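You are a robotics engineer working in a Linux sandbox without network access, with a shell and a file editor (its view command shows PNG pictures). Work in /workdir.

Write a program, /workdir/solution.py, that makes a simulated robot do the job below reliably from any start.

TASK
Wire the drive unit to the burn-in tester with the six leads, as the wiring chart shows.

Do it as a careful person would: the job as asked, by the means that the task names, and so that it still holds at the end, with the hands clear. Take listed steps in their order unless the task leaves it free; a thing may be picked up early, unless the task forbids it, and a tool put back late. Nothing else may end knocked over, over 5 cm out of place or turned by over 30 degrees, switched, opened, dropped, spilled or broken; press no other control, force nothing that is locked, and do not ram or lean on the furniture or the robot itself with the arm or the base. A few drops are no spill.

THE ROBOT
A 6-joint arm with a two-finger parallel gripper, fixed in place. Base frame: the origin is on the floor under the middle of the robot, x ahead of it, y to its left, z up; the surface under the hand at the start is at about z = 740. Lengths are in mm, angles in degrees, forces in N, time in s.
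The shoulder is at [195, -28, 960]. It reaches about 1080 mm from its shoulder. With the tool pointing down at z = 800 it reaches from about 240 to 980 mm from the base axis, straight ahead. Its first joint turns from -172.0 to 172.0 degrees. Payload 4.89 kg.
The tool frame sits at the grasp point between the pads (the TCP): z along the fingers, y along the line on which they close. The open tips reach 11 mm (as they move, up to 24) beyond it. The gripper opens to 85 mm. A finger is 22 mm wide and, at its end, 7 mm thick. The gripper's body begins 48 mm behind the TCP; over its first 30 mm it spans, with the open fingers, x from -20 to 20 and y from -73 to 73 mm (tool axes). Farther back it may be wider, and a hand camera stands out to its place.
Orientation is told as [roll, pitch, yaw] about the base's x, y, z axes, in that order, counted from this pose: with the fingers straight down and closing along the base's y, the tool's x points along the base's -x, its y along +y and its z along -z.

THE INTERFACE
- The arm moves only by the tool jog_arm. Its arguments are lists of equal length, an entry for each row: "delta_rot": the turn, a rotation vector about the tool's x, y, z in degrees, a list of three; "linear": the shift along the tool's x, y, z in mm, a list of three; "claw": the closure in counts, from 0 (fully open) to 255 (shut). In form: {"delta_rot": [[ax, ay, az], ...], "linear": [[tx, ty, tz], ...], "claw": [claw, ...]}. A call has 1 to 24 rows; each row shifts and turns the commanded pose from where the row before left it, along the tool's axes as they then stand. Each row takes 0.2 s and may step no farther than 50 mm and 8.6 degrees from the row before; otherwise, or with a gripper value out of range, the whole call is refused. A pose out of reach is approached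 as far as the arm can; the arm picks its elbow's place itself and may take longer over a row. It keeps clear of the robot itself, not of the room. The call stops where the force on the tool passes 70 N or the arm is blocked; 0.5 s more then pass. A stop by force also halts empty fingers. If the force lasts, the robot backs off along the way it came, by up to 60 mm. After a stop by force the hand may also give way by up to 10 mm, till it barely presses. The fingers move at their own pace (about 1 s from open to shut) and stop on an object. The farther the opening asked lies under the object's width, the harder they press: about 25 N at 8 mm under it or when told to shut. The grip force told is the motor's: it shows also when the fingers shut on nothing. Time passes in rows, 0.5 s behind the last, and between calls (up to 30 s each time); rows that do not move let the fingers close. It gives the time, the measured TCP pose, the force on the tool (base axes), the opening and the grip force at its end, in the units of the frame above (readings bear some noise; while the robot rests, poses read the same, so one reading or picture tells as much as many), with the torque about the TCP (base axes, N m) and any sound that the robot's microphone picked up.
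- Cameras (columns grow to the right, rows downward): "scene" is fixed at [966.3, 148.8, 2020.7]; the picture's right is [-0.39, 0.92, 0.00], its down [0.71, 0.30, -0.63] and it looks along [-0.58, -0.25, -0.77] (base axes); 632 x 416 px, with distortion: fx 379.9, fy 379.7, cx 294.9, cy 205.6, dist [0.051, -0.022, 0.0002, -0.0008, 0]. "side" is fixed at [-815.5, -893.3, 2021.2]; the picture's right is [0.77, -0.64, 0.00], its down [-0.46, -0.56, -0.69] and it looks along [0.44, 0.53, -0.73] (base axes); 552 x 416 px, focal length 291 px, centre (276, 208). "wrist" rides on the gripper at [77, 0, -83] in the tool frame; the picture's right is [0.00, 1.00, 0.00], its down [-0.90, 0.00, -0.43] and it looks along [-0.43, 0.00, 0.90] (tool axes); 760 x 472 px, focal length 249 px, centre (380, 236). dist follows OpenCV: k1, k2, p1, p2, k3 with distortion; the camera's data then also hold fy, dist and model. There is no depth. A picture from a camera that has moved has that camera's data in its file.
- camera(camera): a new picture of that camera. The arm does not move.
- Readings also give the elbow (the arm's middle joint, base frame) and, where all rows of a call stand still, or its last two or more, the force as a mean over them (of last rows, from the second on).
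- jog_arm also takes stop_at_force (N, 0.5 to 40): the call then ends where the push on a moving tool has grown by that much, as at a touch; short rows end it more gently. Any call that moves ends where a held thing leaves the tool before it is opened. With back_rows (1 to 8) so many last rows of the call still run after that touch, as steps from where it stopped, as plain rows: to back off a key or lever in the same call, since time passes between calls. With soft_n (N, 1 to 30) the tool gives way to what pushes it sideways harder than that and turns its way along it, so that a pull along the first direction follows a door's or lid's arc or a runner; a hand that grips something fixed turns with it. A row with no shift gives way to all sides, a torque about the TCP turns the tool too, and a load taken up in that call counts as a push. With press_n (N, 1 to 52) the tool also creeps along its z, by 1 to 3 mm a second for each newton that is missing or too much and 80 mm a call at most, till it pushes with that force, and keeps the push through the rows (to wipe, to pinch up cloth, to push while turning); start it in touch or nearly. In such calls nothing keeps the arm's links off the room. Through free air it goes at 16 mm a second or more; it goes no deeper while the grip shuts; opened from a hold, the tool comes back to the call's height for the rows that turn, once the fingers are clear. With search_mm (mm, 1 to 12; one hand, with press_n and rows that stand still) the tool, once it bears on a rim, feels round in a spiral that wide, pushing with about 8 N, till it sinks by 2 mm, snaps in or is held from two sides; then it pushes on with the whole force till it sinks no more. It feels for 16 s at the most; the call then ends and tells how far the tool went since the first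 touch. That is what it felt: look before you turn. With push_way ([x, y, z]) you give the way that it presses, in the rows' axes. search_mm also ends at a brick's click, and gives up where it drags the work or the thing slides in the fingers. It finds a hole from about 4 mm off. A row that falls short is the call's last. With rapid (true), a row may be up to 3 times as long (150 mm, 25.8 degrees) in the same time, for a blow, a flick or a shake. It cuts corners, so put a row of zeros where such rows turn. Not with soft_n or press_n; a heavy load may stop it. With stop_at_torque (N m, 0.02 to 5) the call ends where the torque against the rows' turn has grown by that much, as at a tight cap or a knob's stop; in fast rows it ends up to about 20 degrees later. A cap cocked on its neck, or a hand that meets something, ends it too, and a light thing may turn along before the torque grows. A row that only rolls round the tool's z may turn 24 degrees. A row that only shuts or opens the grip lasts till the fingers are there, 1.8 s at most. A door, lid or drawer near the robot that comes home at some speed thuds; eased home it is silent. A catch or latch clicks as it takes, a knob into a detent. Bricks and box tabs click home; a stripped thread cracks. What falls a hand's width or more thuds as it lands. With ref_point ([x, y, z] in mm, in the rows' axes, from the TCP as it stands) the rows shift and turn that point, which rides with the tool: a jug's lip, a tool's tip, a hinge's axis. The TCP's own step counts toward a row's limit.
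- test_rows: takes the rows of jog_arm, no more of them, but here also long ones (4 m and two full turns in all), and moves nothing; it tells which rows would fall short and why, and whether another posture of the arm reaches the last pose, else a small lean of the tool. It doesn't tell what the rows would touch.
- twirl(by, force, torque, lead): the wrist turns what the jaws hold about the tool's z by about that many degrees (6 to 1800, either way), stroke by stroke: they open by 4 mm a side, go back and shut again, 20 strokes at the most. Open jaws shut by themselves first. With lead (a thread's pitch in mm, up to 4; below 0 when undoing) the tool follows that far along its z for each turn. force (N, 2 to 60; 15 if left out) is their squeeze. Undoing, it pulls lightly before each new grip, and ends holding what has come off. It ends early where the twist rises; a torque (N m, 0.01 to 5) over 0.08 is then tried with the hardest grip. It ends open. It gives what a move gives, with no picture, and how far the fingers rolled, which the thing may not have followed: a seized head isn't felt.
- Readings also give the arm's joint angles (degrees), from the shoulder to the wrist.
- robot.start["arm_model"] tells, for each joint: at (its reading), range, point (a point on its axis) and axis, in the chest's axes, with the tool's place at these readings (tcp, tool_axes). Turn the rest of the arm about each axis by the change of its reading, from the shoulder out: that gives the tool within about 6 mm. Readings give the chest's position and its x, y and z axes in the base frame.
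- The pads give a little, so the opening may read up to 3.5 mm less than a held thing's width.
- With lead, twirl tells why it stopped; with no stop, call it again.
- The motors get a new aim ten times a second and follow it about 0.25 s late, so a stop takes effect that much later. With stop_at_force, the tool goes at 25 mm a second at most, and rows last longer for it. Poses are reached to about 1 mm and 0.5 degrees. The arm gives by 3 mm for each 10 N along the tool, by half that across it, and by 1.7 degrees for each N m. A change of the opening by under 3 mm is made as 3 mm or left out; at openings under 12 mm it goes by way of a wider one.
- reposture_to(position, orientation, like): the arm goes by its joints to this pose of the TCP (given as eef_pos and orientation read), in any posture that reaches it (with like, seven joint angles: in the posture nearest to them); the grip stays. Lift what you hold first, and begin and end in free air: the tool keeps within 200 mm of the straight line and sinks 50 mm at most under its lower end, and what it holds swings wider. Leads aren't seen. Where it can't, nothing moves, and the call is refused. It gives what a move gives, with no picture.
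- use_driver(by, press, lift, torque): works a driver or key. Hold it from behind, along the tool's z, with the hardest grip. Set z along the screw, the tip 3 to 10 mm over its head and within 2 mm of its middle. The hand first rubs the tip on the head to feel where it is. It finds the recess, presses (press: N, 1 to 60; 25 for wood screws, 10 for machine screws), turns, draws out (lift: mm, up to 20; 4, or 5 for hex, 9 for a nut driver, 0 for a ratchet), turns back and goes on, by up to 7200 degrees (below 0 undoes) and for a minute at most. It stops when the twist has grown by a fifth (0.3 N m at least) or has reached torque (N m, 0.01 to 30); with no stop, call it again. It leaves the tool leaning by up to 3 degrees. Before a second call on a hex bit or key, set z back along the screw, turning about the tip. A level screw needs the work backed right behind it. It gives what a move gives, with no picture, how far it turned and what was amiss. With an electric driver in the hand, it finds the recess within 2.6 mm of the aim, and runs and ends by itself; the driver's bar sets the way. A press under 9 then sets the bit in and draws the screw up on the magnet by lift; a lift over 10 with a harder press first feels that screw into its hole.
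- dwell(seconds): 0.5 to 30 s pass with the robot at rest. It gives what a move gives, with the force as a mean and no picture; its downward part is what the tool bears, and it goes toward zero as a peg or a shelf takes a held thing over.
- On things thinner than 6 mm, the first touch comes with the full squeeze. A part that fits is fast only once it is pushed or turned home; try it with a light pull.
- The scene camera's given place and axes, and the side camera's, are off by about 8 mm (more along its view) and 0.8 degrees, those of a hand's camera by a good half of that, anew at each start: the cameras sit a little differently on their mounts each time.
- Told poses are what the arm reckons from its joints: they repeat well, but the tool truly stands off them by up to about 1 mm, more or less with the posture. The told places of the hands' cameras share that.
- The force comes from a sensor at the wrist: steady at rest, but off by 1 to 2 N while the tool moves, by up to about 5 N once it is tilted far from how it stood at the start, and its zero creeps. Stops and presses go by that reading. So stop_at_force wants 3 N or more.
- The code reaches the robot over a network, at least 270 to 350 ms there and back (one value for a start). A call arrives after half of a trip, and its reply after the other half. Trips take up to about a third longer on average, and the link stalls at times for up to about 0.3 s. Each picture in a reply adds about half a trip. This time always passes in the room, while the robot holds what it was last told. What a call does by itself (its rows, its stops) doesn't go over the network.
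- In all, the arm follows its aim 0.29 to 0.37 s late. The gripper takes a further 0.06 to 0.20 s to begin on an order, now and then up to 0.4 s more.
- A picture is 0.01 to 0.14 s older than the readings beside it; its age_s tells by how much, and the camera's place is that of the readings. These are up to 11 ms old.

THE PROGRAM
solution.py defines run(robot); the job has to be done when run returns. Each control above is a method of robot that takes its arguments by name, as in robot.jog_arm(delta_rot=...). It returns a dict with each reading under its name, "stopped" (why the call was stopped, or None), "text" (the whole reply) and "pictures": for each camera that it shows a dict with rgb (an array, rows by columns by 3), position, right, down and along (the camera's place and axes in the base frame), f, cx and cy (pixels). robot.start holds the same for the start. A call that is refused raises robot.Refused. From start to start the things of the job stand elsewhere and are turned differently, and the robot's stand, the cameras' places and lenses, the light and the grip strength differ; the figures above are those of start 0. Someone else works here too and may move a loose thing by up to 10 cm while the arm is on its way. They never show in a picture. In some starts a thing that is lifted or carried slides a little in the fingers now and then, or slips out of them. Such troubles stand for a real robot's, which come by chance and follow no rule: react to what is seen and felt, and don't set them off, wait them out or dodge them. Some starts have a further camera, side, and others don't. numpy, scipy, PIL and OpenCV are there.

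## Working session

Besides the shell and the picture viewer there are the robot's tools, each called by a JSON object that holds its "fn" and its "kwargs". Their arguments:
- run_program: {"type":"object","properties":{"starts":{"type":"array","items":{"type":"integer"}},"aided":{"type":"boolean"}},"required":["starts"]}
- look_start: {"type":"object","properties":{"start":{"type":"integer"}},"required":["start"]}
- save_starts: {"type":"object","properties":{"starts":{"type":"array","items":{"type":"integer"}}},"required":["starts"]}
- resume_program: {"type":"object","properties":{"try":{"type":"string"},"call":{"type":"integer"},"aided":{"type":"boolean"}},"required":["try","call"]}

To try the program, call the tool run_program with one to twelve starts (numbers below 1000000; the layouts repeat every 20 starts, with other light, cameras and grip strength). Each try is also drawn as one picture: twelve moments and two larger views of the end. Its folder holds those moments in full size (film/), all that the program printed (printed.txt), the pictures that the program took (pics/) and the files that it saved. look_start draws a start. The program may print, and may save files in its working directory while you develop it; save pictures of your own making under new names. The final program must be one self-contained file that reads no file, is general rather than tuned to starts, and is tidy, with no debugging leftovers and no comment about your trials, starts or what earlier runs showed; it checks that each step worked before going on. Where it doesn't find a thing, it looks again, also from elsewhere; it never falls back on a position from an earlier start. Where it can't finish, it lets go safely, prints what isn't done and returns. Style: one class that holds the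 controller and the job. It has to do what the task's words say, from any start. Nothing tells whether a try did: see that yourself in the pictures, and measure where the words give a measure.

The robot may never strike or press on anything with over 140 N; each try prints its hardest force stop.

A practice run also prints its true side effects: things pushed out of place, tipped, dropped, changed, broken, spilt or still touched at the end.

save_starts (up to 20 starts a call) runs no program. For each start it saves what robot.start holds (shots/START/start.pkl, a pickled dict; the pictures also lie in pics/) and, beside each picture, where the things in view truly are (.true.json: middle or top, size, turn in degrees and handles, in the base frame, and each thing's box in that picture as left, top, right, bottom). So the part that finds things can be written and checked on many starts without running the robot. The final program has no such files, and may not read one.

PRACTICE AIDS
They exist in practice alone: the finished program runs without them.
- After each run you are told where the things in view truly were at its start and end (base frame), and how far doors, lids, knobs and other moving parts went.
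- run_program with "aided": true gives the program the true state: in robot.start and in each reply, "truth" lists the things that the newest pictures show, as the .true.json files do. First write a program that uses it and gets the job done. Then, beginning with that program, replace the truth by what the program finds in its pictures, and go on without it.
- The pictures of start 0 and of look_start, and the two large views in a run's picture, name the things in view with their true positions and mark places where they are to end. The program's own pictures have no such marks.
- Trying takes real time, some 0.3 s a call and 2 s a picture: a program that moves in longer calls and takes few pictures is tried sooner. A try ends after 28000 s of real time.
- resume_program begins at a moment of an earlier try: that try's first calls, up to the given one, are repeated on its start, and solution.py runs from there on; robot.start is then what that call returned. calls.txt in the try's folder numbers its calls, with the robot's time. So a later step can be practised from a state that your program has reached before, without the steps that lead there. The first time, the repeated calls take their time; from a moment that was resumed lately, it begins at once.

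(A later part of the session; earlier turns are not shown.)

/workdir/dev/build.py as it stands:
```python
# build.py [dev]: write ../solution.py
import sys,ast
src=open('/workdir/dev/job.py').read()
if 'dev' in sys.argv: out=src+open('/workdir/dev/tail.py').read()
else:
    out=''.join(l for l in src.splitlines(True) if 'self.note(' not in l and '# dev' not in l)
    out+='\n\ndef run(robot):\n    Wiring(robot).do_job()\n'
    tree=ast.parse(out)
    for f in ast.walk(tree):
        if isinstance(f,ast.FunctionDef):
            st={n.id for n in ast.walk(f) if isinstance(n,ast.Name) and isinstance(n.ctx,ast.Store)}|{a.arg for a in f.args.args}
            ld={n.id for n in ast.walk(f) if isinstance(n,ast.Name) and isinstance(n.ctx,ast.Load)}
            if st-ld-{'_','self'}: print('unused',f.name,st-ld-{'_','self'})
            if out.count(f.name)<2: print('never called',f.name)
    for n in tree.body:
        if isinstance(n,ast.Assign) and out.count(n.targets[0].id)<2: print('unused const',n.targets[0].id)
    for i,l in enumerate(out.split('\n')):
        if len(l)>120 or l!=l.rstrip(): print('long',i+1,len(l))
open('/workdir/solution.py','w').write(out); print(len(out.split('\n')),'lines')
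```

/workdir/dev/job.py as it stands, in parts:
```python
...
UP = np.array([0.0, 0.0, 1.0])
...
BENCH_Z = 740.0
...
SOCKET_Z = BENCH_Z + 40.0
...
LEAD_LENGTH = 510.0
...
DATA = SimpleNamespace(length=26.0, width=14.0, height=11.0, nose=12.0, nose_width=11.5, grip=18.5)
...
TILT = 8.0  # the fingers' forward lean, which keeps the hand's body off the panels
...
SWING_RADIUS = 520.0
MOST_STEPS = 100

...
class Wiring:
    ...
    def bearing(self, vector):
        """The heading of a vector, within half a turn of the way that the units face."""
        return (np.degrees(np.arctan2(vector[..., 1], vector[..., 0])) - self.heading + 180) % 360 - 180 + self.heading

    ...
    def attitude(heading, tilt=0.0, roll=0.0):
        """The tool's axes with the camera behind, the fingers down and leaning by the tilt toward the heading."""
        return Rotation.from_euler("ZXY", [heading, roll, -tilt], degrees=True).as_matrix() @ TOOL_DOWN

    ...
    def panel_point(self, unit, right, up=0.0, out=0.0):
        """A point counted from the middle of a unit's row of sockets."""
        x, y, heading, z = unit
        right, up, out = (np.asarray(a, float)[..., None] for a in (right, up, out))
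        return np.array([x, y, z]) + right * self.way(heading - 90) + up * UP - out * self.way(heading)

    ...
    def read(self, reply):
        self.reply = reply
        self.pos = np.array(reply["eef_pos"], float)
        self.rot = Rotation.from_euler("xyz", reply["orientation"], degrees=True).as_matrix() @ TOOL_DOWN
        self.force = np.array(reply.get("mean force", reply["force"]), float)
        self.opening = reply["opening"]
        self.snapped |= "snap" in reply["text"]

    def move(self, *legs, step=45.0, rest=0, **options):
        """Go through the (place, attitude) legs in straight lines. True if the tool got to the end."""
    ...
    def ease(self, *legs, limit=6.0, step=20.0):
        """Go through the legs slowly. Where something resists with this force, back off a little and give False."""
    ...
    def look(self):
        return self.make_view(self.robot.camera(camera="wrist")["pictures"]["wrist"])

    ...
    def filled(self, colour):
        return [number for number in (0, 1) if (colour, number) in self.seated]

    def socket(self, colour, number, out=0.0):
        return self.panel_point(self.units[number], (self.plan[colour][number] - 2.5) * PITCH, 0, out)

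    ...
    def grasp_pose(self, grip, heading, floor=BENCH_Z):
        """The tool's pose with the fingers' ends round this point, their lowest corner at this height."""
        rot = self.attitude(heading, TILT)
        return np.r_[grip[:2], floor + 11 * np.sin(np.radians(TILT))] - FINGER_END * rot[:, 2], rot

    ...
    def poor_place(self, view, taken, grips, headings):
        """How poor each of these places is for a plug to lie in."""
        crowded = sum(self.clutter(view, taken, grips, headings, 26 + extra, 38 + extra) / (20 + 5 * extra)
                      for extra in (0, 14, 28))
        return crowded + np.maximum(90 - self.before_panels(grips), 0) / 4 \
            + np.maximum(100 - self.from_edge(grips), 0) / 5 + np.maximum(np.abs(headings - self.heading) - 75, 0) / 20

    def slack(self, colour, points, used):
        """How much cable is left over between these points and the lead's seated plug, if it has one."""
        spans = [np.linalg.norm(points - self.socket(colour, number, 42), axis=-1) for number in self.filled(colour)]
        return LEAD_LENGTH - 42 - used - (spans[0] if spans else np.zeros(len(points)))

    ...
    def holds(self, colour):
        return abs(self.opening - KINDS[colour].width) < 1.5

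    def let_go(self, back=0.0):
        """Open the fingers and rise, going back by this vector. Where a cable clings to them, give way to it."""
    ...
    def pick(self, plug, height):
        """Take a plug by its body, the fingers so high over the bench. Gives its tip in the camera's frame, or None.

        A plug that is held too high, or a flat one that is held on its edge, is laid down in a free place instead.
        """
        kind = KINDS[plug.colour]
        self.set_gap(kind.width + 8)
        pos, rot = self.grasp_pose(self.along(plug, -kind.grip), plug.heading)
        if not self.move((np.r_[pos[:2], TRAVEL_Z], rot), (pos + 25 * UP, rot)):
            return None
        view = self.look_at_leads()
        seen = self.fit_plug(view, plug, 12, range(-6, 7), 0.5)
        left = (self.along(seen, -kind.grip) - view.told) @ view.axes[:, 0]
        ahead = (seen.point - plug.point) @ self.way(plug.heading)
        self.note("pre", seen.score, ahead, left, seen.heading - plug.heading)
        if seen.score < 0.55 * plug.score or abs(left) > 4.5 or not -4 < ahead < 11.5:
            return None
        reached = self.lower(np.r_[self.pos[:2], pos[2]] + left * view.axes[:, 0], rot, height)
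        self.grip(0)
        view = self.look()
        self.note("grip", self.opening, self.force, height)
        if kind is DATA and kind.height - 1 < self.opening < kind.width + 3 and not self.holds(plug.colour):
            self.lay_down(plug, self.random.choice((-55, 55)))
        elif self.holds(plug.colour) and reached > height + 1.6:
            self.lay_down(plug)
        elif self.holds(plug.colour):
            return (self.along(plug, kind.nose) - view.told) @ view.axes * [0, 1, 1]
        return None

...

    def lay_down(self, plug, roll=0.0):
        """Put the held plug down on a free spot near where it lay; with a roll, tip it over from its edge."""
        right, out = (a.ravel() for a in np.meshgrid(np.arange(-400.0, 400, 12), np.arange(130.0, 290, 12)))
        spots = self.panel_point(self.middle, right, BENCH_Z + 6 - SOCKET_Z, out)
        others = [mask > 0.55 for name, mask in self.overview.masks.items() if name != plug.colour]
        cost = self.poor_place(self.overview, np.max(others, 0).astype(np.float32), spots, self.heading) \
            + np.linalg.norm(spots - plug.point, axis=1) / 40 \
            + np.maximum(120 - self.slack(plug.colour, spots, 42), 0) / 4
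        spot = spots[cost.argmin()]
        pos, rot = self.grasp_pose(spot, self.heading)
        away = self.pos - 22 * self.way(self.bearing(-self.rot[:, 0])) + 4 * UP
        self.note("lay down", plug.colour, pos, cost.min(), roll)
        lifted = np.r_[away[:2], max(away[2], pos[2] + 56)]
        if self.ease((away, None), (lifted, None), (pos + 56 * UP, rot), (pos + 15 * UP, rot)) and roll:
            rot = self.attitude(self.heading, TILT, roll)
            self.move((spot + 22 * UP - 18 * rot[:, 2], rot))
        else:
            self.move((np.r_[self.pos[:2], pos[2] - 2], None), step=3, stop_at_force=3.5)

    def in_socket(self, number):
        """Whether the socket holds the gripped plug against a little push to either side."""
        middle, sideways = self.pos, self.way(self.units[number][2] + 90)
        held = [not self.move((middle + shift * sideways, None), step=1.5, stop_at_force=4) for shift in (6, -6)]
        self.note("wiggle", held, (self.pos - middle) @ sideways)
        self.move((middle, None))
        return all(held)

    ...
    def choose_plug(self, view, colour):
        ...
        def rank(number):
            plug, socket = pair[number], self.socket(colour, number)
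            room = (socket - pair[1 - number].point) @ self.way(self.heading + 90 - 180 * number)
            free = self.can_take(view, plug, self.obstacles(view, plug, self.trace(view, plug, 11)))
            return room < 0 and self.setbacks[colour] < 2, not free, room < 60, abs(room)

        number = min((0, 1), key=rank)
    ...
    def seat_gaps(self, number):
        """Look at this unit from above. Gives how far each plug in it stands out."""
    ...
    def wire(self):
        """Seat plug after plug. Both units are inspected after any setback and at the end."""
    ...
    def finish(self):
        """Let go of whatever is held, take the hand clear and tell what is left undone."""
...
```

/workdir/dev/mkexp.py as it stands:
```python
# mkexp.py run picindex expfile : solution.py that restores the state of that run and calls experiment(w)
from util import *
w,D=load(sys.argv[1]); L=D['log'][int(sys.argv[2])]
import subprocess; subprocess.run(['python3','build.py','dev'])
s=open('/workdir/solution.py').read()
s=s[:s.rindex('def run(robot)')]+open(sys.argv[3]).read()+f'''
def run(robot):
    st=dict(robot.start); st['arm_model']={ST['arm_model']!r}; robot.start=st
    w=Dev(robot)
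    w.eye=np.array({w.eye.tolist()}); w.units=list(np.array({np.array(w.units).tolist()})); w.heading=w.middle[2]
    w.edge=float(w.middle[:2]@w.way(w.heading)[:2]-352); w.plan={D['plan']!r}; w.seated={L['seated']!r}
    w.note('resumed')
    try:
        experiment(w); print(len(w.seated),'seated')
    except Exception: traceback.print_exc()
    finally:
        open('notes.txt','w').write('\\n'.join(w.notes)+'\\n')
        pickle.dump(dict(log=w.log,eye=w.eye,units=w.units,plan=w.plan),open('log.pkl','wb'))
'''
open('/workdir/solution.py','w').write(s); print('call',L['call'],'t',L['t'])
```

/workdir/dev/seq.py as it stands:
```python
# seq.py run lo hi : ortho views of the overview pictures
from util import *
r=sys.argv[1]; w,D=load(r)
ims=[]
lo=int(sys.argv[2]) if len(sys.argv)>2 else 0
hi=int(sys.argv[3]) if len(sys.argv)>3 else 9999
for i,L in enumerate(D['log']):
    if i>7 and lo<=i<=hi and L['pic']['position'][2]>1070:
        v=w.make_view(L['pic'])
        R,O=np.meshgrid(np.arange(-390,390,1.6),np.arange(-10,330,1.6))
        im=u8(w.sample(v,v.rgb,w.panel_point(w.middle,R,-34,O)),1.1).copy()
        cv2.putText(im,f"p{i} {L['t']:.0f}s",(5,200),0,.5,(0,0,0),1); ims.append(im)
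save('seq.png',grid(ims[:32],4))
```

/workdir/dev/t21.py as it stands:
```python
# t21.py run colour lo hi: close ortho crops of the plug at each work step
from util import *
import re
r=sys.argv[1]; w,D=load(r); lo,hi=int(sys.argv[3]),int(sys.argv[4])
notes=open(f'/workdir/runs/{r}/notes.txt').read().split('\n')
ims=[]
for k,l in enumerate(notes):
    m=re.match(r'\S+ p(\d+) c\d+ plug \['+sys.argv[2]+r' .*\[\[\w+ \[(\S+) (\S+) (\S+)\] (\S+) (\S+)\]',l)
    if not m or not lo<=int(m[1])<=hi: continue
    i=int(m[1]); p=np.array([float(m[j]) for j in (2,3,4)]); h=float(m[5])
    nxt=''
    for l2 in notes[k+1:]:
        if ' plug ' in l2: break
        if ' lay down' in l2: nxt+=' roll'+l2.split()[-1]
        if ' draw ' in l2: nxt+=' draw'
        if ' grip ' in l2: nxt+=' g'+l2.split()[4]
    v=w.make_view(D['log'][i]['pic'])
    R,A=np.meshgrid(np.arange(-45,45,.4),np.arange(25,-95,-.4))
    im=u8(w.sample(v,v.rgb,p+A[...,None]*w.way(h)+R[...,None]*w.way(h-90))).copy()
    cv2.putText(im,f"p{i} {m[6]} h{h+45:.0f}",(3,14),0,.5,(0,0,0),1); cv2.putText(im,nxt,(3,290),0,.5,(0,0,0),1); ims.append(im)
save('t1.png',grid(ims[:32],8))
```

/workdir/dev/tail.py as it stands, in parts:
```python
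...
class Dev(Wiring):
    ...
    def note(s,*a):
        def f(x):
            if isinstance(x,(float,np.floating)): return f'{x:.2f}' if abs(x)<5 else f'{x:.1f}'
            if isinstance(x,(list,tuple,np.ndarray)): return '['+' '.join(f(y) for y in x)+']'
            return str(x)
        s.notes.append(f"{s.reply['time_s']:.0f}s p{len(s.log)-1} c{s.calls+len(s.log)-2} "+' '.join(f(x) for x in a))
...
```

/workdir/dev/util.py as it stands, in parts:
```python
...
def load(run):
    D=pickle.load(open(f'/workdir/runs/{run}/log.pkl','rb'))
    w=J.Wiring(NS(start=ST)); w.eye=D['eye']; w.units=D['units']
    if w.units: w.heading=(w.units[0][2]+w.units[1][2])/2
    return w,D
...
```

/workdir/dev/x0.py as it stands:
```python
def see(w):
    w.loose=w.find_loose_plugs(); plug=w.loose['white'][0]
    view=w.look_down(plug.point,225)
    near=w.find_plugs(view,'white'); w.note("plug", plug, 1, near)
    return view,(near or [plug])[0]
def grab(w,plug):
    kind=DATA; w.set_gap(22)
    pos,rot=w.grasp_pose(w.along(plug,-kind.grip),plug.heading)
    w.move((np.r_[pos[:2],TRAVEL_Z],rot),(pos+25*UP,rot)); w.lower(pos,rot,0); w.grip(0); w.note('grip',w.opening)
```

View /workdir/pics/t1.png

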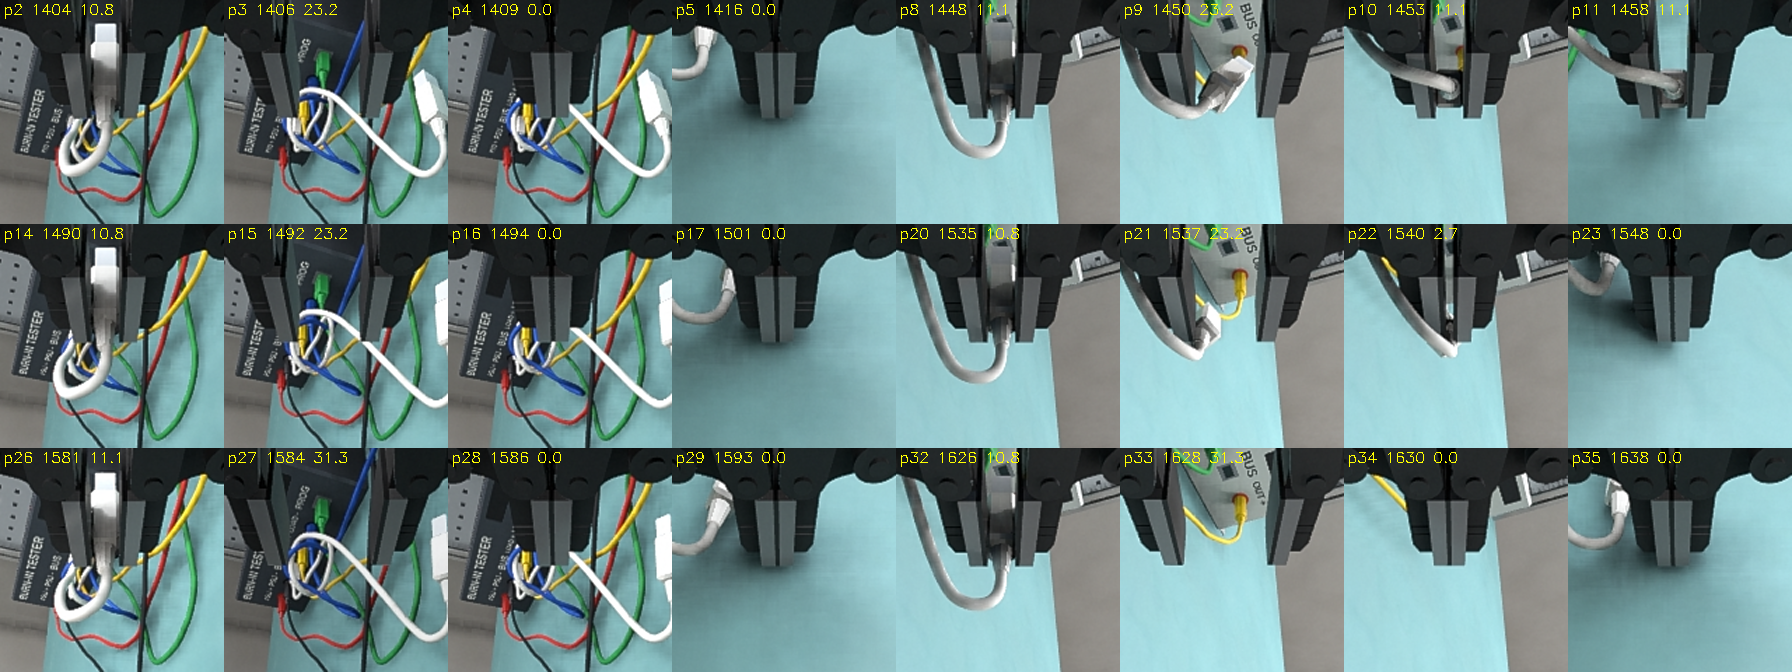

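```bash
cd /workdir/dev; cat x0.py > x3.py; cat >> x3.py <<'E'
def straighten(w,out,limit):
    anchor=w.socket('white',0,42); far=430
    side=np.sqrt(far**2-(out-42)**2)
    way=(side*w.way(w.heading-90)-(out-42)*w.way(w.heading))/far
    h=w.bearing(way)
    pos,rot=w.grasp_pose(anchor+far*way,h)
    w.note('lay down',out,f'{out}/{limit}')
    ok=w.ease((w.pos+40*UP,None),(pos-150*way+40*UP,rot),limit=limit) and w.ease((pos+30*UP,rot),limit=limit,step=3.5)
    w.note('pulled',ok,w.pos-pos)
    w.look()
    w.move((np.r_[w.pos[:2],pos[2]-2]-15*way,None),step=3,stop_at_force=3.5); w.let_go()
def experiment(w):
    for a in ((200,5),(260,7),(150,9)):
        view,plug=see(w); grab(w,plug); straighten(w,*a)
    see(w); print(w.seat_gaps(0),w.seat_gaps(1))
E
python3 mkexp.py 024_start909 183 x3.py
```

```text
1168 lines
call 652 t 1381.5
```

{"fn": "resume_program", "kwargs": {"try": "024_start909", "call": 650}}

```text
start 909: the program ran to its end; ended at 1522 s after 57 calls; force stops 0; side effects: none; picture: runs/027_start909/film.png
truly, at the start (base frame, mm): red test lead middle [315.0, -382.0, 742.0]; red test plug middle [421.0, -473.0, 746.0], turned -140.0 degrees; red test plug middle [387.0, -502.0, 746.0], turned -140.0 degrees; black test lead middle [580.0, -266.0, 742.0]; black test plug middle [692.0, -349.0, 746.0], turned -135.0 degrees; black test plug middle [661.0, -380.0, 746.0], turned -135.0 degrees; white test lead middle [157.0, -528.0, 744.0]; white test plug middle [226.0, -656.0, 745.0], turned -157.0 degrees; white test plug middle [174.0, -659.0, 745.0], turned -156.0 degrees; yellow test lead middle [445.0, -339.0, 744.0]; yellow test plug middle [561.0, -413.0, 746.0], turned -133.0 degrees; yellow test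 plug middle [530.0, -452.0, 746.0], turned -139.0 degrees; blue test lead middle [178.0, -513.0, 744.0]; blue test plug middle [311.0, -569.0, 746.0], turned -117.0 degrees; blue test plug middle [284.0, -594.0, 746.0], turned -119.0 degrees; green test lead middle [474.0, -384.0, 744.0]
truly, at the end (base frame, mm): red test lead middle [485.0, -467.0, 760.0]; red test plug middle [447.0, -647.0, 780.0], turned -135.0 degrees; black test lead middle [477.0, -448.0, 760.0]; black test plug middle [473.0, -622.0, 780.0], turned -135.0 degrees; white test lead middle [430.0, -503.0, 777.0]; white test plug middle [229.0, -559.0, 747.0], turned 87.0 degrees; yellow test lead middle [414.0, -557.0, 764.0]; yellow test plug middle [602.0, -493.0, 780.0], turned -135.0 degrees; yellow test plug middle [346.0, -749.0, 780.0], turned -135.0 degrees; blue test lead middle [443.0, -521.0, 774.0]; blue test plug middle [576.0, -518.0, 780.0], turned -135.0 degrees; blue test plug middle [422.0, -672.0, 780.0], turned -136.0 degrees; green test lead middle [417.0, -523.0, 757.0]; green test plug middle [550.0, -543.0, 780.0], turned -135.0 degrees; green test plug middle [396.0, -697.0, 780.0], turned -137.0 degrees; wiring chart middle [672.0, -771.0, 915.0], turned -137.0 degrees
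{'red': np.float64(0.17500000000000004), 'yellow': np.float64(-0.32499999999999996), 'green': np.float64(-0.575), 'blue': np.float64(-0.07499999999999996), 'black': np.float64(0.07499999999999996), 'white': np.float64(0.42500000000000004)} {'red': np.float64(-0.25), 'yellow': np.float64(-0.5), 'green': np.float64(0.0), 'blue': np.float64(0.0), 'black': np.float64(0.3999999999999999)}
11 seated
```

```bash
cd /workdir/dev; grep -v " down \[\| seat " ../runs/027_start909/notes.txt | cut -c1-160; sed -i 's/i>7 and lo/(i>7 or "resumed" in open(f"\/workdir\/runs\/{r}\/notes.txt").read()) and lo/' seq.py; python3 seq.py 027_start909; python3 t21.py 027_start909 white 0 99; python3 -c "
import cv2,numpy as np
a=cv2.imread('../pics/seq.png');b=cv2.imread('../pics/t1.png');b=cv2.copyMakeBorder(b,0,0,0,a.shape[1]-b.shape[1],0);cv2.imwrite('../pics/t1.png',np.vstack([a,b]))"
```

```text
1382s p-1 c-1 resumed
1385s p1 c3 plug [white [335.3 -512.5 745.5] -86.0 0.72] 1 [[white [337.5 -511.6 745.5] -83.0 0.79]]
1395s p1 c7 grip 11.1
1395s p1 c7 lay down 200 200/5
1412s p1 c11 pulled True [1.30 0.24 30.2]
1431s p4 c20 plug [white [224.4 -610.4 745.5] -141.0 0.60] 1 [[white [228.3 -607.2 745.5] -140.0 0.77]]
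1442s p4 c24 grip 10.8
1442s p4 c24 lay down 260 260/7
1461s p4 c28 pulled True [0.90 0.95 30.5]
1481s p7 c37 plug [white [208.3 -545.9 745.5] -154.0 0.65] 1 [[white [212.1 -543.9 745.5] -154.0 0.77]]
1492s p7 c41 grip 10.8
1492s p7 c41 lay down 150 150/9
1495s p7 c42 snag stopped in row 2: the held thing left the tool; the commanded pose is now the measured one [0.10 0.30 -0.50] [-0.10 1.00 0.60]
1497s p7 c43 pulled False [-0.53 123.0 15.4]
1514s p10 c52 plug [white [217.6 -565.5 745.5] -150.0 0.65] 1 [[white [221.2 -562.9 745.5] -150.0 0.76]]
```

View /workdir/pics/t1.png

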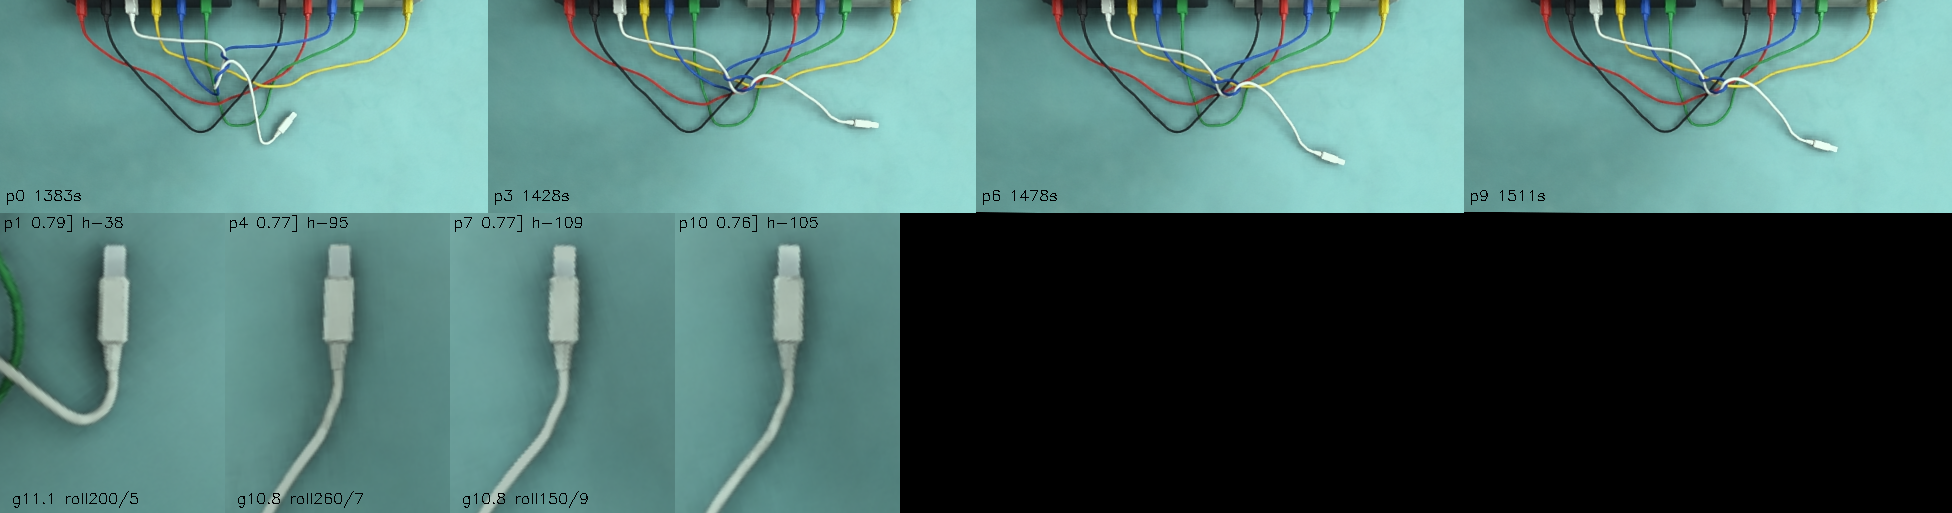

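```bash
cd /workdir/dev; cat x0.py > x4.py; cat >> x4.py <<'E'
def straighten(w,out,limit,roll):
    anchor=w.socket('white',0,42); far=500
    side=np.sqrt(far**2-(out-42)**2)
    way=(side*w.way(w.heading-90)-(out-42)*w.way(w.heading))/far
    h=w.bearing(way)
    pos,rot=w.grasp_pose(anchor+far*way,h)
    w.note('lay down',out,f'{out}/{limit}/{roll}')
    ok=w.ease((w.pos+40*UP,None),(pos-120*way+40*UP,rot),limit=limit)
    c=w.pos+18*w.rot[:,2]; r=w.attitude(h,TILT,roll)
    w.move((c-18*r[:,2],r))
    w.move((w.pos+120*way,None),step=2,stop_at_force=limit)
    w.note('pulled',ok,(w.pos+18*w.rot[:,2]-anchor)@way,w.force)
    w.move((w.pos-15*way,None))
    w.move((w.pos-50*UP,None),step=2,stop_at_force=4); w.look(); w.let_go()
def experiment(w):
    for a in ((260,5,0),(260,5,55),(260,5,-55),(260,7,60),(260,7,-60)):
        view,plug=see(w); grab(w,plug); straighten(w,*a)
    see(w); print(w.seat_gaps(0),w.seat_gaps(1))
E
python3 mkexp.py 024_start909 183 x4.py
cat > v.sh <<'E'
grep -v " down \[\| seat " ../runs/$1/notes.txt | cut -c1-160; python3 seq.py $1; python3 t21.py $1 white 0 999; python3 -c "
import cv2,numpy as np
a=cv2.imread('../pics/seq.png');b=cv2.imread('../pics/t1.png');b=cv2.copyMakeBorder(b,0,0,0,a.shape[1]-b.shape[1],0);cv2.imwrite('../pics/t1.png',np.vstack([a,b]))"
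E
```

```text
1168 lines
call 652 t 1381.5
```

{"fn": "resume_program", "kwargs": {"try": "024_start909", "call": 650}}

```text
start 909: the program ran to its end; ended at 1659 s after 108 calls; force stops 0; side effects: none; picture: runs/028_start909/film.png
truly, at the start (base frame, mm): red test lead middle [315.0, -382.0, 742.0]; red test plug middle [421.0, -473.0, 746.0], turned -140.0 degrees; red test plug middle [387.0, -502.0, 746.0], turned -140.0 degrees; black test lead middle [580.0, -266.0, 742.0]; black test plug middle [692.0, -349.0, 746.0], turned -135.0 degrees; black test plug middle [661.0, -380.0, 746.0], turned -135.0 degrees; white test lead middle [157.0, -528.0, 744.0]; white test plug middle [226.0, -656.0, 745.0], turned -157.0 degrees; white test plug middle [174.0, -659.0, 745.0], turned -156.0 degrees; yellow test lead middle [445.0, -339.0, 744.0]; yellow test plug middle [561.0, -413.0, 746.0], turned -133.0 degrees; yellow test plug middle [530.0, -452.0, 746.0], turned -139.0 degrees; blue test lead middle [178.0, -513.0, 744.0]; blue test plug middle [311.0, -569.0, 746.0], turned -117.0 degrees; blue test plug middle [284.0, -594.0, 746.0], turned -119.0 degrees; green test lead middle [474.0, -384.0, 744.0]
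truly, at the end (base frame, mm): red test lead middle [490.0, -464.0, 760.0]; red test plug middle [447.0, -647.0, 780.0], turned -135.0 degrees; black test lead middle [479.0, -446.0, 761.0]; black test plug middle [473.0, -622.0, 780.0], turned -135.0 degrees; white test lead middle [370.0, -497.0, 759.0]; white test plug middle [561.0, -390.0, 752.0], turned -144.0 degrees; white test plug middle [173.0, -599.0, 749.0], turned 94.0 degrees; yellow test lead middle [414.0, -558.0, 763.0]; yellow test plug middle [602.0, -493.0, 780.0], turned -135.0 degrees; yellow test plug middle [346.0, -749.0, 780.0], turned -135.0 degrees; blue test lead middle [426.0, -522.0, 766.0]; blue test plug middle [576.0, -518.0, 780.0], turned -135.0 degrees; blue test plug middle [422.0, -672.0, 780.0], turned -135.0 degrees; green test lead middle [419.0, -524.0, 757.0]; green test plug middle [550.0, -542.0, 779.0], turned -138.0 degrees; green test plug middle [396.0, -697.0, 780.0], turned -138.0 degrees
{'red': np.float64(0.6), 'yellow': np.float64(-0.4), 'green': np.float64(0.35), 'blue': np.float64(-0.4), 'black': np.float64(0.0)} {'red': np.float64(0.0), 'yellow': np.float64(-0.5), 'green': np.float64(0.0), 'blue': np.float64(0.0), 'black': np.float64(0.1499999999999999)}
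11 seated
```

```bash
cd /workdir/dev; sh v.sh 028_start909
```

```text
1382s p-1 c-1 resumed
1385s p1 c3 plug [white [335.3 -512.5 745.5] -86.0 0.72] 1 [[white [337.5 -511.6 745.5] -83.0 0.78]]
1395s p1 c7 grip 11.1
1395s p1 c7 lay down 260 260/5/0
1415s p1 c12 pulled True 458.8 [3.30 1.50 0.60]
1438s p4 c22 plug [white [176.3 -584.3 745.5] -167.0 0.62] 1 [[white [179.6 -582.0 745.5] -168.0 0.89]]
1450s p4 c26 grip 14.0
1450s p4 c26 lay down 260 260/5/55
1469s p4 c31 pulled True 460.2 [2.00 0.30 0.80]
1491s p7 c41 plug [white [184.6 -601.3 745.5] -164.0 0.68] 1 [[white [187.6 -598.3 745.5] -166.0 0.91]]
1503s p7 c45 grip 14.0
1503s p7 c45 lay down 260 260/5/-55
1522s p7 c50 pulled True 465.7 [0.00 1.30 -0.50]
1544s p10 c60 plug [white [151.3 -579.5 745.5] -168.0 0.73] 1 [[white [155.8 -576.5 745.5] -170.0 0.88]]
1556s p10 c64 grip 14.0
1556s p10 c64 lay down 260 260/7/60
1580s p10 c70 pulled True 496.2 [-0.30 -0.40 0.60]
1602s p13 c80 plug [white [552.7 -395.0 745.5] 23.0 0.61] 1 [[white [549.8 -396.9 745.5] 23.0 0.54]]
1617s p13 c84 grip 11.6
1617s p13 c84 lay down 260 260/7/-60
1618s p13 c85 snag stopped in row 1: the force on the tool changed by as much as was asked; the commanded pose now lies on the row's line, as far along as the t
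1624s p13 c88 pulled False 45.8 [-3.20 4.50 3.00]
1634s p14 c94 snag stopped in row 3: the force on the tool changed by as much as was asked; the commanded pose now lies on the row's line, as far along as the t
1653s p16 c103 plug [white [566.0 -387.2 745.5] 35.0 0.70] 1 [[white [563.1 -387.9 745.5] 38.0 0.57]]
```

View /workdir/pics/t1.png

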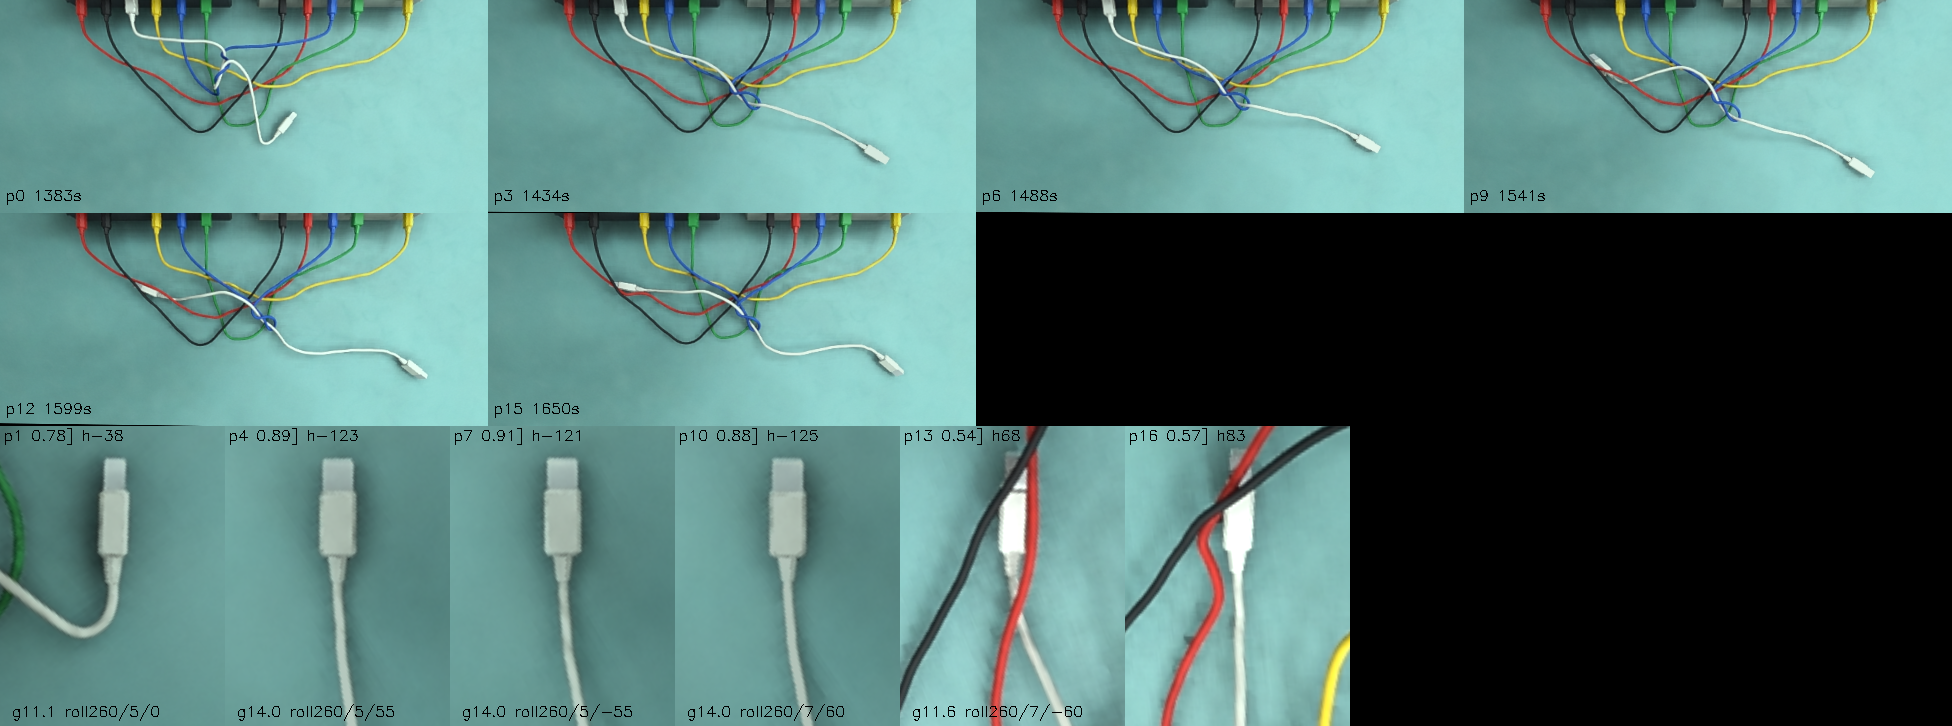

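```bash
cd /workdir/dev; python3 - <<'E'
s=open('job.py').read()
old=s[s.index("        if kind is DATA and kind.height - 1 < self.opening"):s.index("        elif self.holds(plug.colour) and reached")]
new='''        rolled = kind is DATA and kind.height - 1 < self.opening < kind.width + 4 and not self.holds(plug.colour)
        if rolled and self.filled(plug.colour):
            self.straighten(plug)
        elif rolled:
            self.lay_down(plug, self.random.choice((-55, 55)))
'''
s=s.replace(old,new)
s=s.replace("A plug that is held too high, or a flat one that is held on its edge, is laid down in a free place instead.",
            "A plug that is held too high, or a flat one that is not held by its sides, is laid down anew instead.")
old=s[s.index("    def lay_down("):s.index("    def in_socket(")]
new='''    def lift_to(self, *legs):
        """Draw the held plug back from where it is, lift it and go through the legs. True if it got to the end."""
        away = self.pos - 22 * self.way(self.bearing(-self.rot[:, 0])) + 4 * UP
        return self.ease((away, None), (np.r_[away[:2], max(away[2], legs[0][0][2])], None), *legs)

    def lay_down(self, plug, roll=0.0):
        """Put the held plug down on a free spot near where it lay; with a roll, tip it over from its edge."""
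        right, out = (a.ravel() for a in np.meshgrid(np.arange(-400.0, 400, 12), np.arange(130.0, 290, 12)))
        spots = self.panel_point(self.middle, right, BENCH_Z + 6 - SOCKET_Z, out)
        others = [mask > 0.55 for name, mask in self.overview.masks.items() if name != plug.colour]
        cost = self.poor_place(self.overview, np.max(others, 0).astype(np.float32), spots, self.heading) \\
            + np.linalg.norm(spots - plug.point, axis=1) / 40 \\
            + np.maximum(120 - self.slack(plug.colour, spots, 42), 0) / 4
        spot = spots[cost.argmin()]
        pos, rot = self.grasp_pose(spot, self.heading)
        self.note("lay down", plug.colour, pos, cost.min(), roll)
        if self.lift_to((pos + 56 * UP, rot), (pos + 15 * UP, rot)) and roll:
            rot = self.attitude(self.heading, TILT, roll)
            self.move((spot + 22 * UP - 18 * rot[:, 2], rot))
        else:
            self.move((np.r_[self.pos[:2], pos[2] - 2], None), step=3, stop_at_force=3.5)

    def straighten(self, plug):
        """Pull the held plug's cable gently taut, so that its twist runs out and the plug lies flat when put down."""
        number = self.filled(plug.colour)[0]
        heading = self.heading + self.random.uniform(110, 120) * (2 * number - 1)
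        anchor, way = self.socket(plug.colour, number, 42), self.way(heading)
        pos, rot = self.grasp_pose(anchor + (LEAD_LENGTH - 45) * way, heading)
        self.note("straighten", plug.colour, heading)
        if self.lift_to((pos - 170 * way + 56 * UP, self.attitude(self.heading, TILT)), (pos - 90 * way + 40 * UP, rot)):
            self.ease((pos + 35 * UP, rot), limit=min(4 + self.setbacks[plug.colour] / 4, 7), step=2)
        self.move((np.r_[self.pos[:2], pos[2] - 2] - 10 * way, None), step=3, stop_at_force=3.5)
        self.misses[plug.colour] = 0

'''
s=s.replace(old,new)
s=s.replace("""            return room < 0 and self.setbacks[colour] < 2, not free, room < 60, abs(room)
""","""            askew = self.misses[colour] > 0 and plug.score < pair[1 - number].score
            return room < 0 and self.setbacks[colour] < 2, not free, askew, room < 60, abs(room)
""")
open('job.py','w').write(s)
E
cat > x5.py <<'E'
def experiment(w):
    w.wire(); w.finish()
E
sed -i 's/^MOST_STEPS = 100/MOST_STEPS = 100/' job.py; python3 build.py; python3 mkexp.py 024_start909 183 x5.py; sed -i 's/^MOST_STEPS = 100/MOST_STEPS = 14/' ../solution.py; python3 -c "
from util import *
w,D=load('024_start909')
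for i in (147,165,255,353,425,498): print(i,D['log'][i]['call'],D['log'][i]['t'],len(D['log'][i]['seated']))
w,D=load('018_start309')
print([(i,L['call'],L['t']) for i,L in enumerate(D['log']) if L['pic']['position'][2]>1070 and len(L['seated'])==11][:3])"
```

```text
never called __init__
long 841 121
1137 lines
1187 lines
call 652 t 1381.5
147 537 1145.0 11
165 592 1261.7 11
255 910 1896.2 11
353 1267 2614.7 11
425 1523 3138.8 10
498 1802 3706.7 10
[(116, 432, 942.6), (122, 449, 978.5), (128, 466, 1012.9)]
```

{"fn": "resume_program", "kwargs": {"try": "024_start909", "call": 650}}

```text
start 909: the program ran to its end; ended at 1535 s after 66 calls; force stops 0; side effects: none; picture: runs/029_start909/film.png
truly, at the start (base frame, mm): red test lead middle [315.0, -382.0, 742.0]; red test plug middle [421.0, -473.0, 746.0], turned -140.0 degrees; red test plug middle [387.0, -502.0, 746.0], turned -140.0 degrees; black test lead middle [580.0, -266.0, 742.0]; black test plug middle [692.0, -349.0, 746.0], turned -135.0 degrees; black test plug middle [661.0, -380.0, 746.0], turned -135.0 degrees; white test lead middle [157.0, -528.0, 744.0]; white test plug middle [226.0, -656.0, 745.0], turned -157.0 degrees; white test plug middle [174.0, -659.0, 745.0], turned -156.0 degrees; yellow test lead middle [445.0, -339.0, 744.0]; yellow test plug middle [561.0, -413.0, 746.0], turned -133.0 degrees; yellow test plug middle [530.0, -452.0, 746.0], turned -139.0 degrees; blue test lead middle [178.0, -513.0, 744.0]; blue test plug middle [311.0, -569.0, 746.0], turned -117.0 degrees; blue test plug middle [284.0, -594.0, 746.0], turned -119.0 degrees; green test lead middle [474.0, -384.0, 744.0]
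truly, at the end (base frame, mm): red test lead middle [485.0, -467.0, 759.0]; red test plug middle [678.0, -417.0, 780.0], turned -135.0 degrees; red test plug middle [447.0, -647.0, 780.0], turned -135.0 degrees; black test lead middle [478.0, -448.0, 760.0]; black test plug middle [652.0, -442.0, 780.0], turned -135.0 degrees; black test plug middle [473.0, -622.0, 780.0], turned -135.0 degrees; white test lead middle [437.0, -538.0, 782.0]; white test plug middle [626.0, -467.0, 780.0], turned -134.0 degrees; white test plug middle [370.0, -722.0, 780.0], turned -136.0 degrees; yellow test lead middle [414.0, -557.0, 764.0]; yellow test plug middle [602.0, -493.0, 780.0], turned -135.0 degrees; yellow test plug middle [346.0, -749.0, 780.0], turned -135.0 degrees; blue test lead middle [439.0, -526.0, 771.0]; blue test plug middle [576.0, -518.0, 780.0], turned -135.0 degrees; blue test plug middle [422.0, -672.0, 780.0], turned -136.0 degrees; green test lead middle [416.0, -524.0, 757.0]
All six leads are wired as the chart shows.
12 seated
```

{"fn": "resume_program", "kwargs": {"try": "024_start909", "call": 535}}

```text
start 909: the program ran to its end; ended at 2352 s after 500 calls; force stops 0; side effects: none; picture: runs/030_start909/film.png
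truly, at the start (base frame, mm): red test lead middle [315.0, -382.0, 742.0]; red test plug middle [421.0, -473.0, 746.0], turned -140.0 degrees; red test plug middle [387.0, -502.0, 746.0], turned -140.0 degrees; black test lead middle [580.0, -266.0, 742.0]; black test plug middle [692.0, -349.0, 746.0], turned -135.0 degrees; black test plug middle [661.0, -380.0, 746.0], turned -135.0 degrees; white test lead middle [157.0, -528.0, 744.0]; white test plug middle [226.0, -656.0, 745.0], turned -157.0 degrees; white test plug middle [174.0, -659.0, 745.0], turned -156.0 degrees; yellow test lead middle [445.0, -339.0, 744.0]; yellow test plug middle [561.0, -413.0, 746.0], turned -133.0 degrees; yellow test plug middle [530.0, -452.0, 746.0], turned -139.0 degrees; blue test lead middle [178.0, -513.0, 744.0]; blue test plug middle [311.0, -569.0, 746.0], turned -117.0 degrees; blue test plug middle [284.0, -594.0, 746.0], turned -119.0 degrees; green test lead middle [474.0, -384.0, 744.0]
truly, at the end (base frame, mm): red test lead middle [485.0, -467.0, 759.0]; red test plug middle [678.0, -417.0, 780.0], turned -135.0 degrees; red test plug middle [447.0, -647.0, 780.0], turned -135.0 degrees; black test lead middle [478.0, -448.0, 759.0]; black test plug middle [652.0, -442.0, 780.0], turned -135.0 degrees; black test plug middle [473.0, -622.0, 780.0], turned -135.0 degrees; white test lead middle [413.0, -503.0, 776.0]; white test plug middle [626.0, -466.0, 779.0], turned -135.0 degrees; white test plug middle [229.0, -602.0, 747.0], turned 145.0 degrees; yellow test lead middle [414.0, -557.0, 764.0]; yellow test plug middle [602.0, -493.0, 780.0], turned -135.0 degrees; yellow test plug middle [346.0, -749.0, 780.0], turned -135.0 degrees; blue test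 lead middle [436.0, -528.0, 773.0]; blue test plug middle [576.0, -518.0, 780.0], turned -135.0 degrees; blue test plug middle [422.0, -672.0, 780.0], turned -135.0 degrees; green test lead middle [417.0, -523.0, 757.0]
Not done: the white lead is not home in the right unit.
11 seated
```

```bash
cd /workdir/dev; python3 brief.py 029_start909 030_start909
```

```text
== 029_start909

1386s p1 c3 white1 h-41 s0.72/0.78 g10.8 STRAIGHTEN white -161.5 SNAG[7 2 -0 3 2 0] [white0 gap 2.75] HOMEwhite0:1.93
1469s p8 c39 white1 h-128 s0.68/0.89 g14.0 st14.0 push1.8- SEARCH15.9+
== 030_start909

1149s p1 c3 white1 h-112 s0.74/0.82 pre(0.68,6,-1.6) g17.3 STRAIGHTEN white -161.5 SNAG[7 3 -0 3 2 1] [white0 gap 3.00] HOMEwhite0:1.93
1235s p8 c39 white1 h-112 s0.76/0.86 g11.1 STRAIGHTEN white -157.8 SNAG[6 3 -1 3 2 0] [white0 gap 3.00] HOMEwhite0:2.05
1321s p15 c75 white1 h-98 s0.69/0.82 pre(0.69,7,-0.6) g11.1 STRAIGHTEN white -155.5 SNAG[9 3 -0 3 2 0] [white0 gap 2.50] HOMEwhite0:1.55
1408s p22 c111 white1 h-89 s0.69/0.78 pre(0.68,6,0.2) g11.1 STRAIGHTEN white -155.3 SNAG[6 2 -0 3 1 1] [white0 gap 2.50] HOMEwhite0:1.80
1494s p29 c147 white1 h-88 s0.70/0.77 pre(0.70,6,-0.2) g11.1 STRAIGHTEN white -163.3 SNAG[5 0 -2 3 2 0] [white0 gap 3.25] HOMEwhite0:2.30
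1581s p36 c183 white1 h-92 s0.70/0.77 pre(0.72,6,-0.8) g10.8 STRAIGHTEN white -164.3 SNAG[5 1 -1 4 2 1] [white0 gap 2.50] HOMEwhite0:1.80
1669s p43 c219 white1 h-93 s0.71/0.77 pre(0.70,6,-0.3) g11.1 STRAIGHTEN white -161.2 SNAG[4 2 -1 4 2 1] [white0 gap 3.00] HOMEwhite0:2.05
1756s p50 c255 white1 h-88 s0.71/0.77 pre(0.71,6,-0.3) g10.8 STRAIGHTEN white -162.4 SNAG[4 1 -0 4 2 -1] [white0 gap 3.25] HOMEwhite0:2.50
1843s p57 c291 white1 h-89 s0.72/0.78 pre(0.67,6,0.3) g11.1 STRAIGHTEN white -160.6 SNAG[3 1 -1 4 2 1] [white0 gap 3.25] HOMEwhite0:2.55
1929s p64 c327 white1 h-79 s0.73/0.76 pre(0.70,6,0.1) g10.8 STRAIGHTEN white -164.5 [white0 gap 4.00] HOMEwhite0:3.00
2014s p71 c362 white1 h-95 s0.72/0.77 pre(0.71,6,-1.1) g11.1 STRAIGHTEN white -163.3 [white0 gap 3.50] HOMEwhite0:2.50
2098s p78 c397 white1 h-91 s0.71/0.77 pre(0.67,6,0.2) g11.1 STRAIGHTEN white -155.2 [white0 gap 5.2] HOMEwhite0:4.30
2185s p85 c432 white1 h-72 s0.69/0.79 pre(0.70,6,0.4) g11.1 STRAIGHTEN white -163.7 [white0 gap 5.5] HOMEwhite0:4.30
2270s p92 c467 white1 h-98 s0.72/0.78 pre(0.70,6,-0.4) g10.8 STRAIGHTEN white -155.5 [white0 gap 4.25] HOMEwhite0:3.17
```

```bash
cd /workdir/dev; python3 seq.py 030_start909 0 50; python3 t21.py 030_start909 white 0 50; python3 -c "
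import cv2,numpy as np
a=cv2.imread('../pics/seq.png');b=cv2.imread('../pics/t1.png');b=cv2.copyMakeBorder(b,0,0,0,a.shape[1]-b.shape[1],0);cv2.imwrite('../pics/t1.png',np.vstack([a,b]))"
```

```text
(no output)
```

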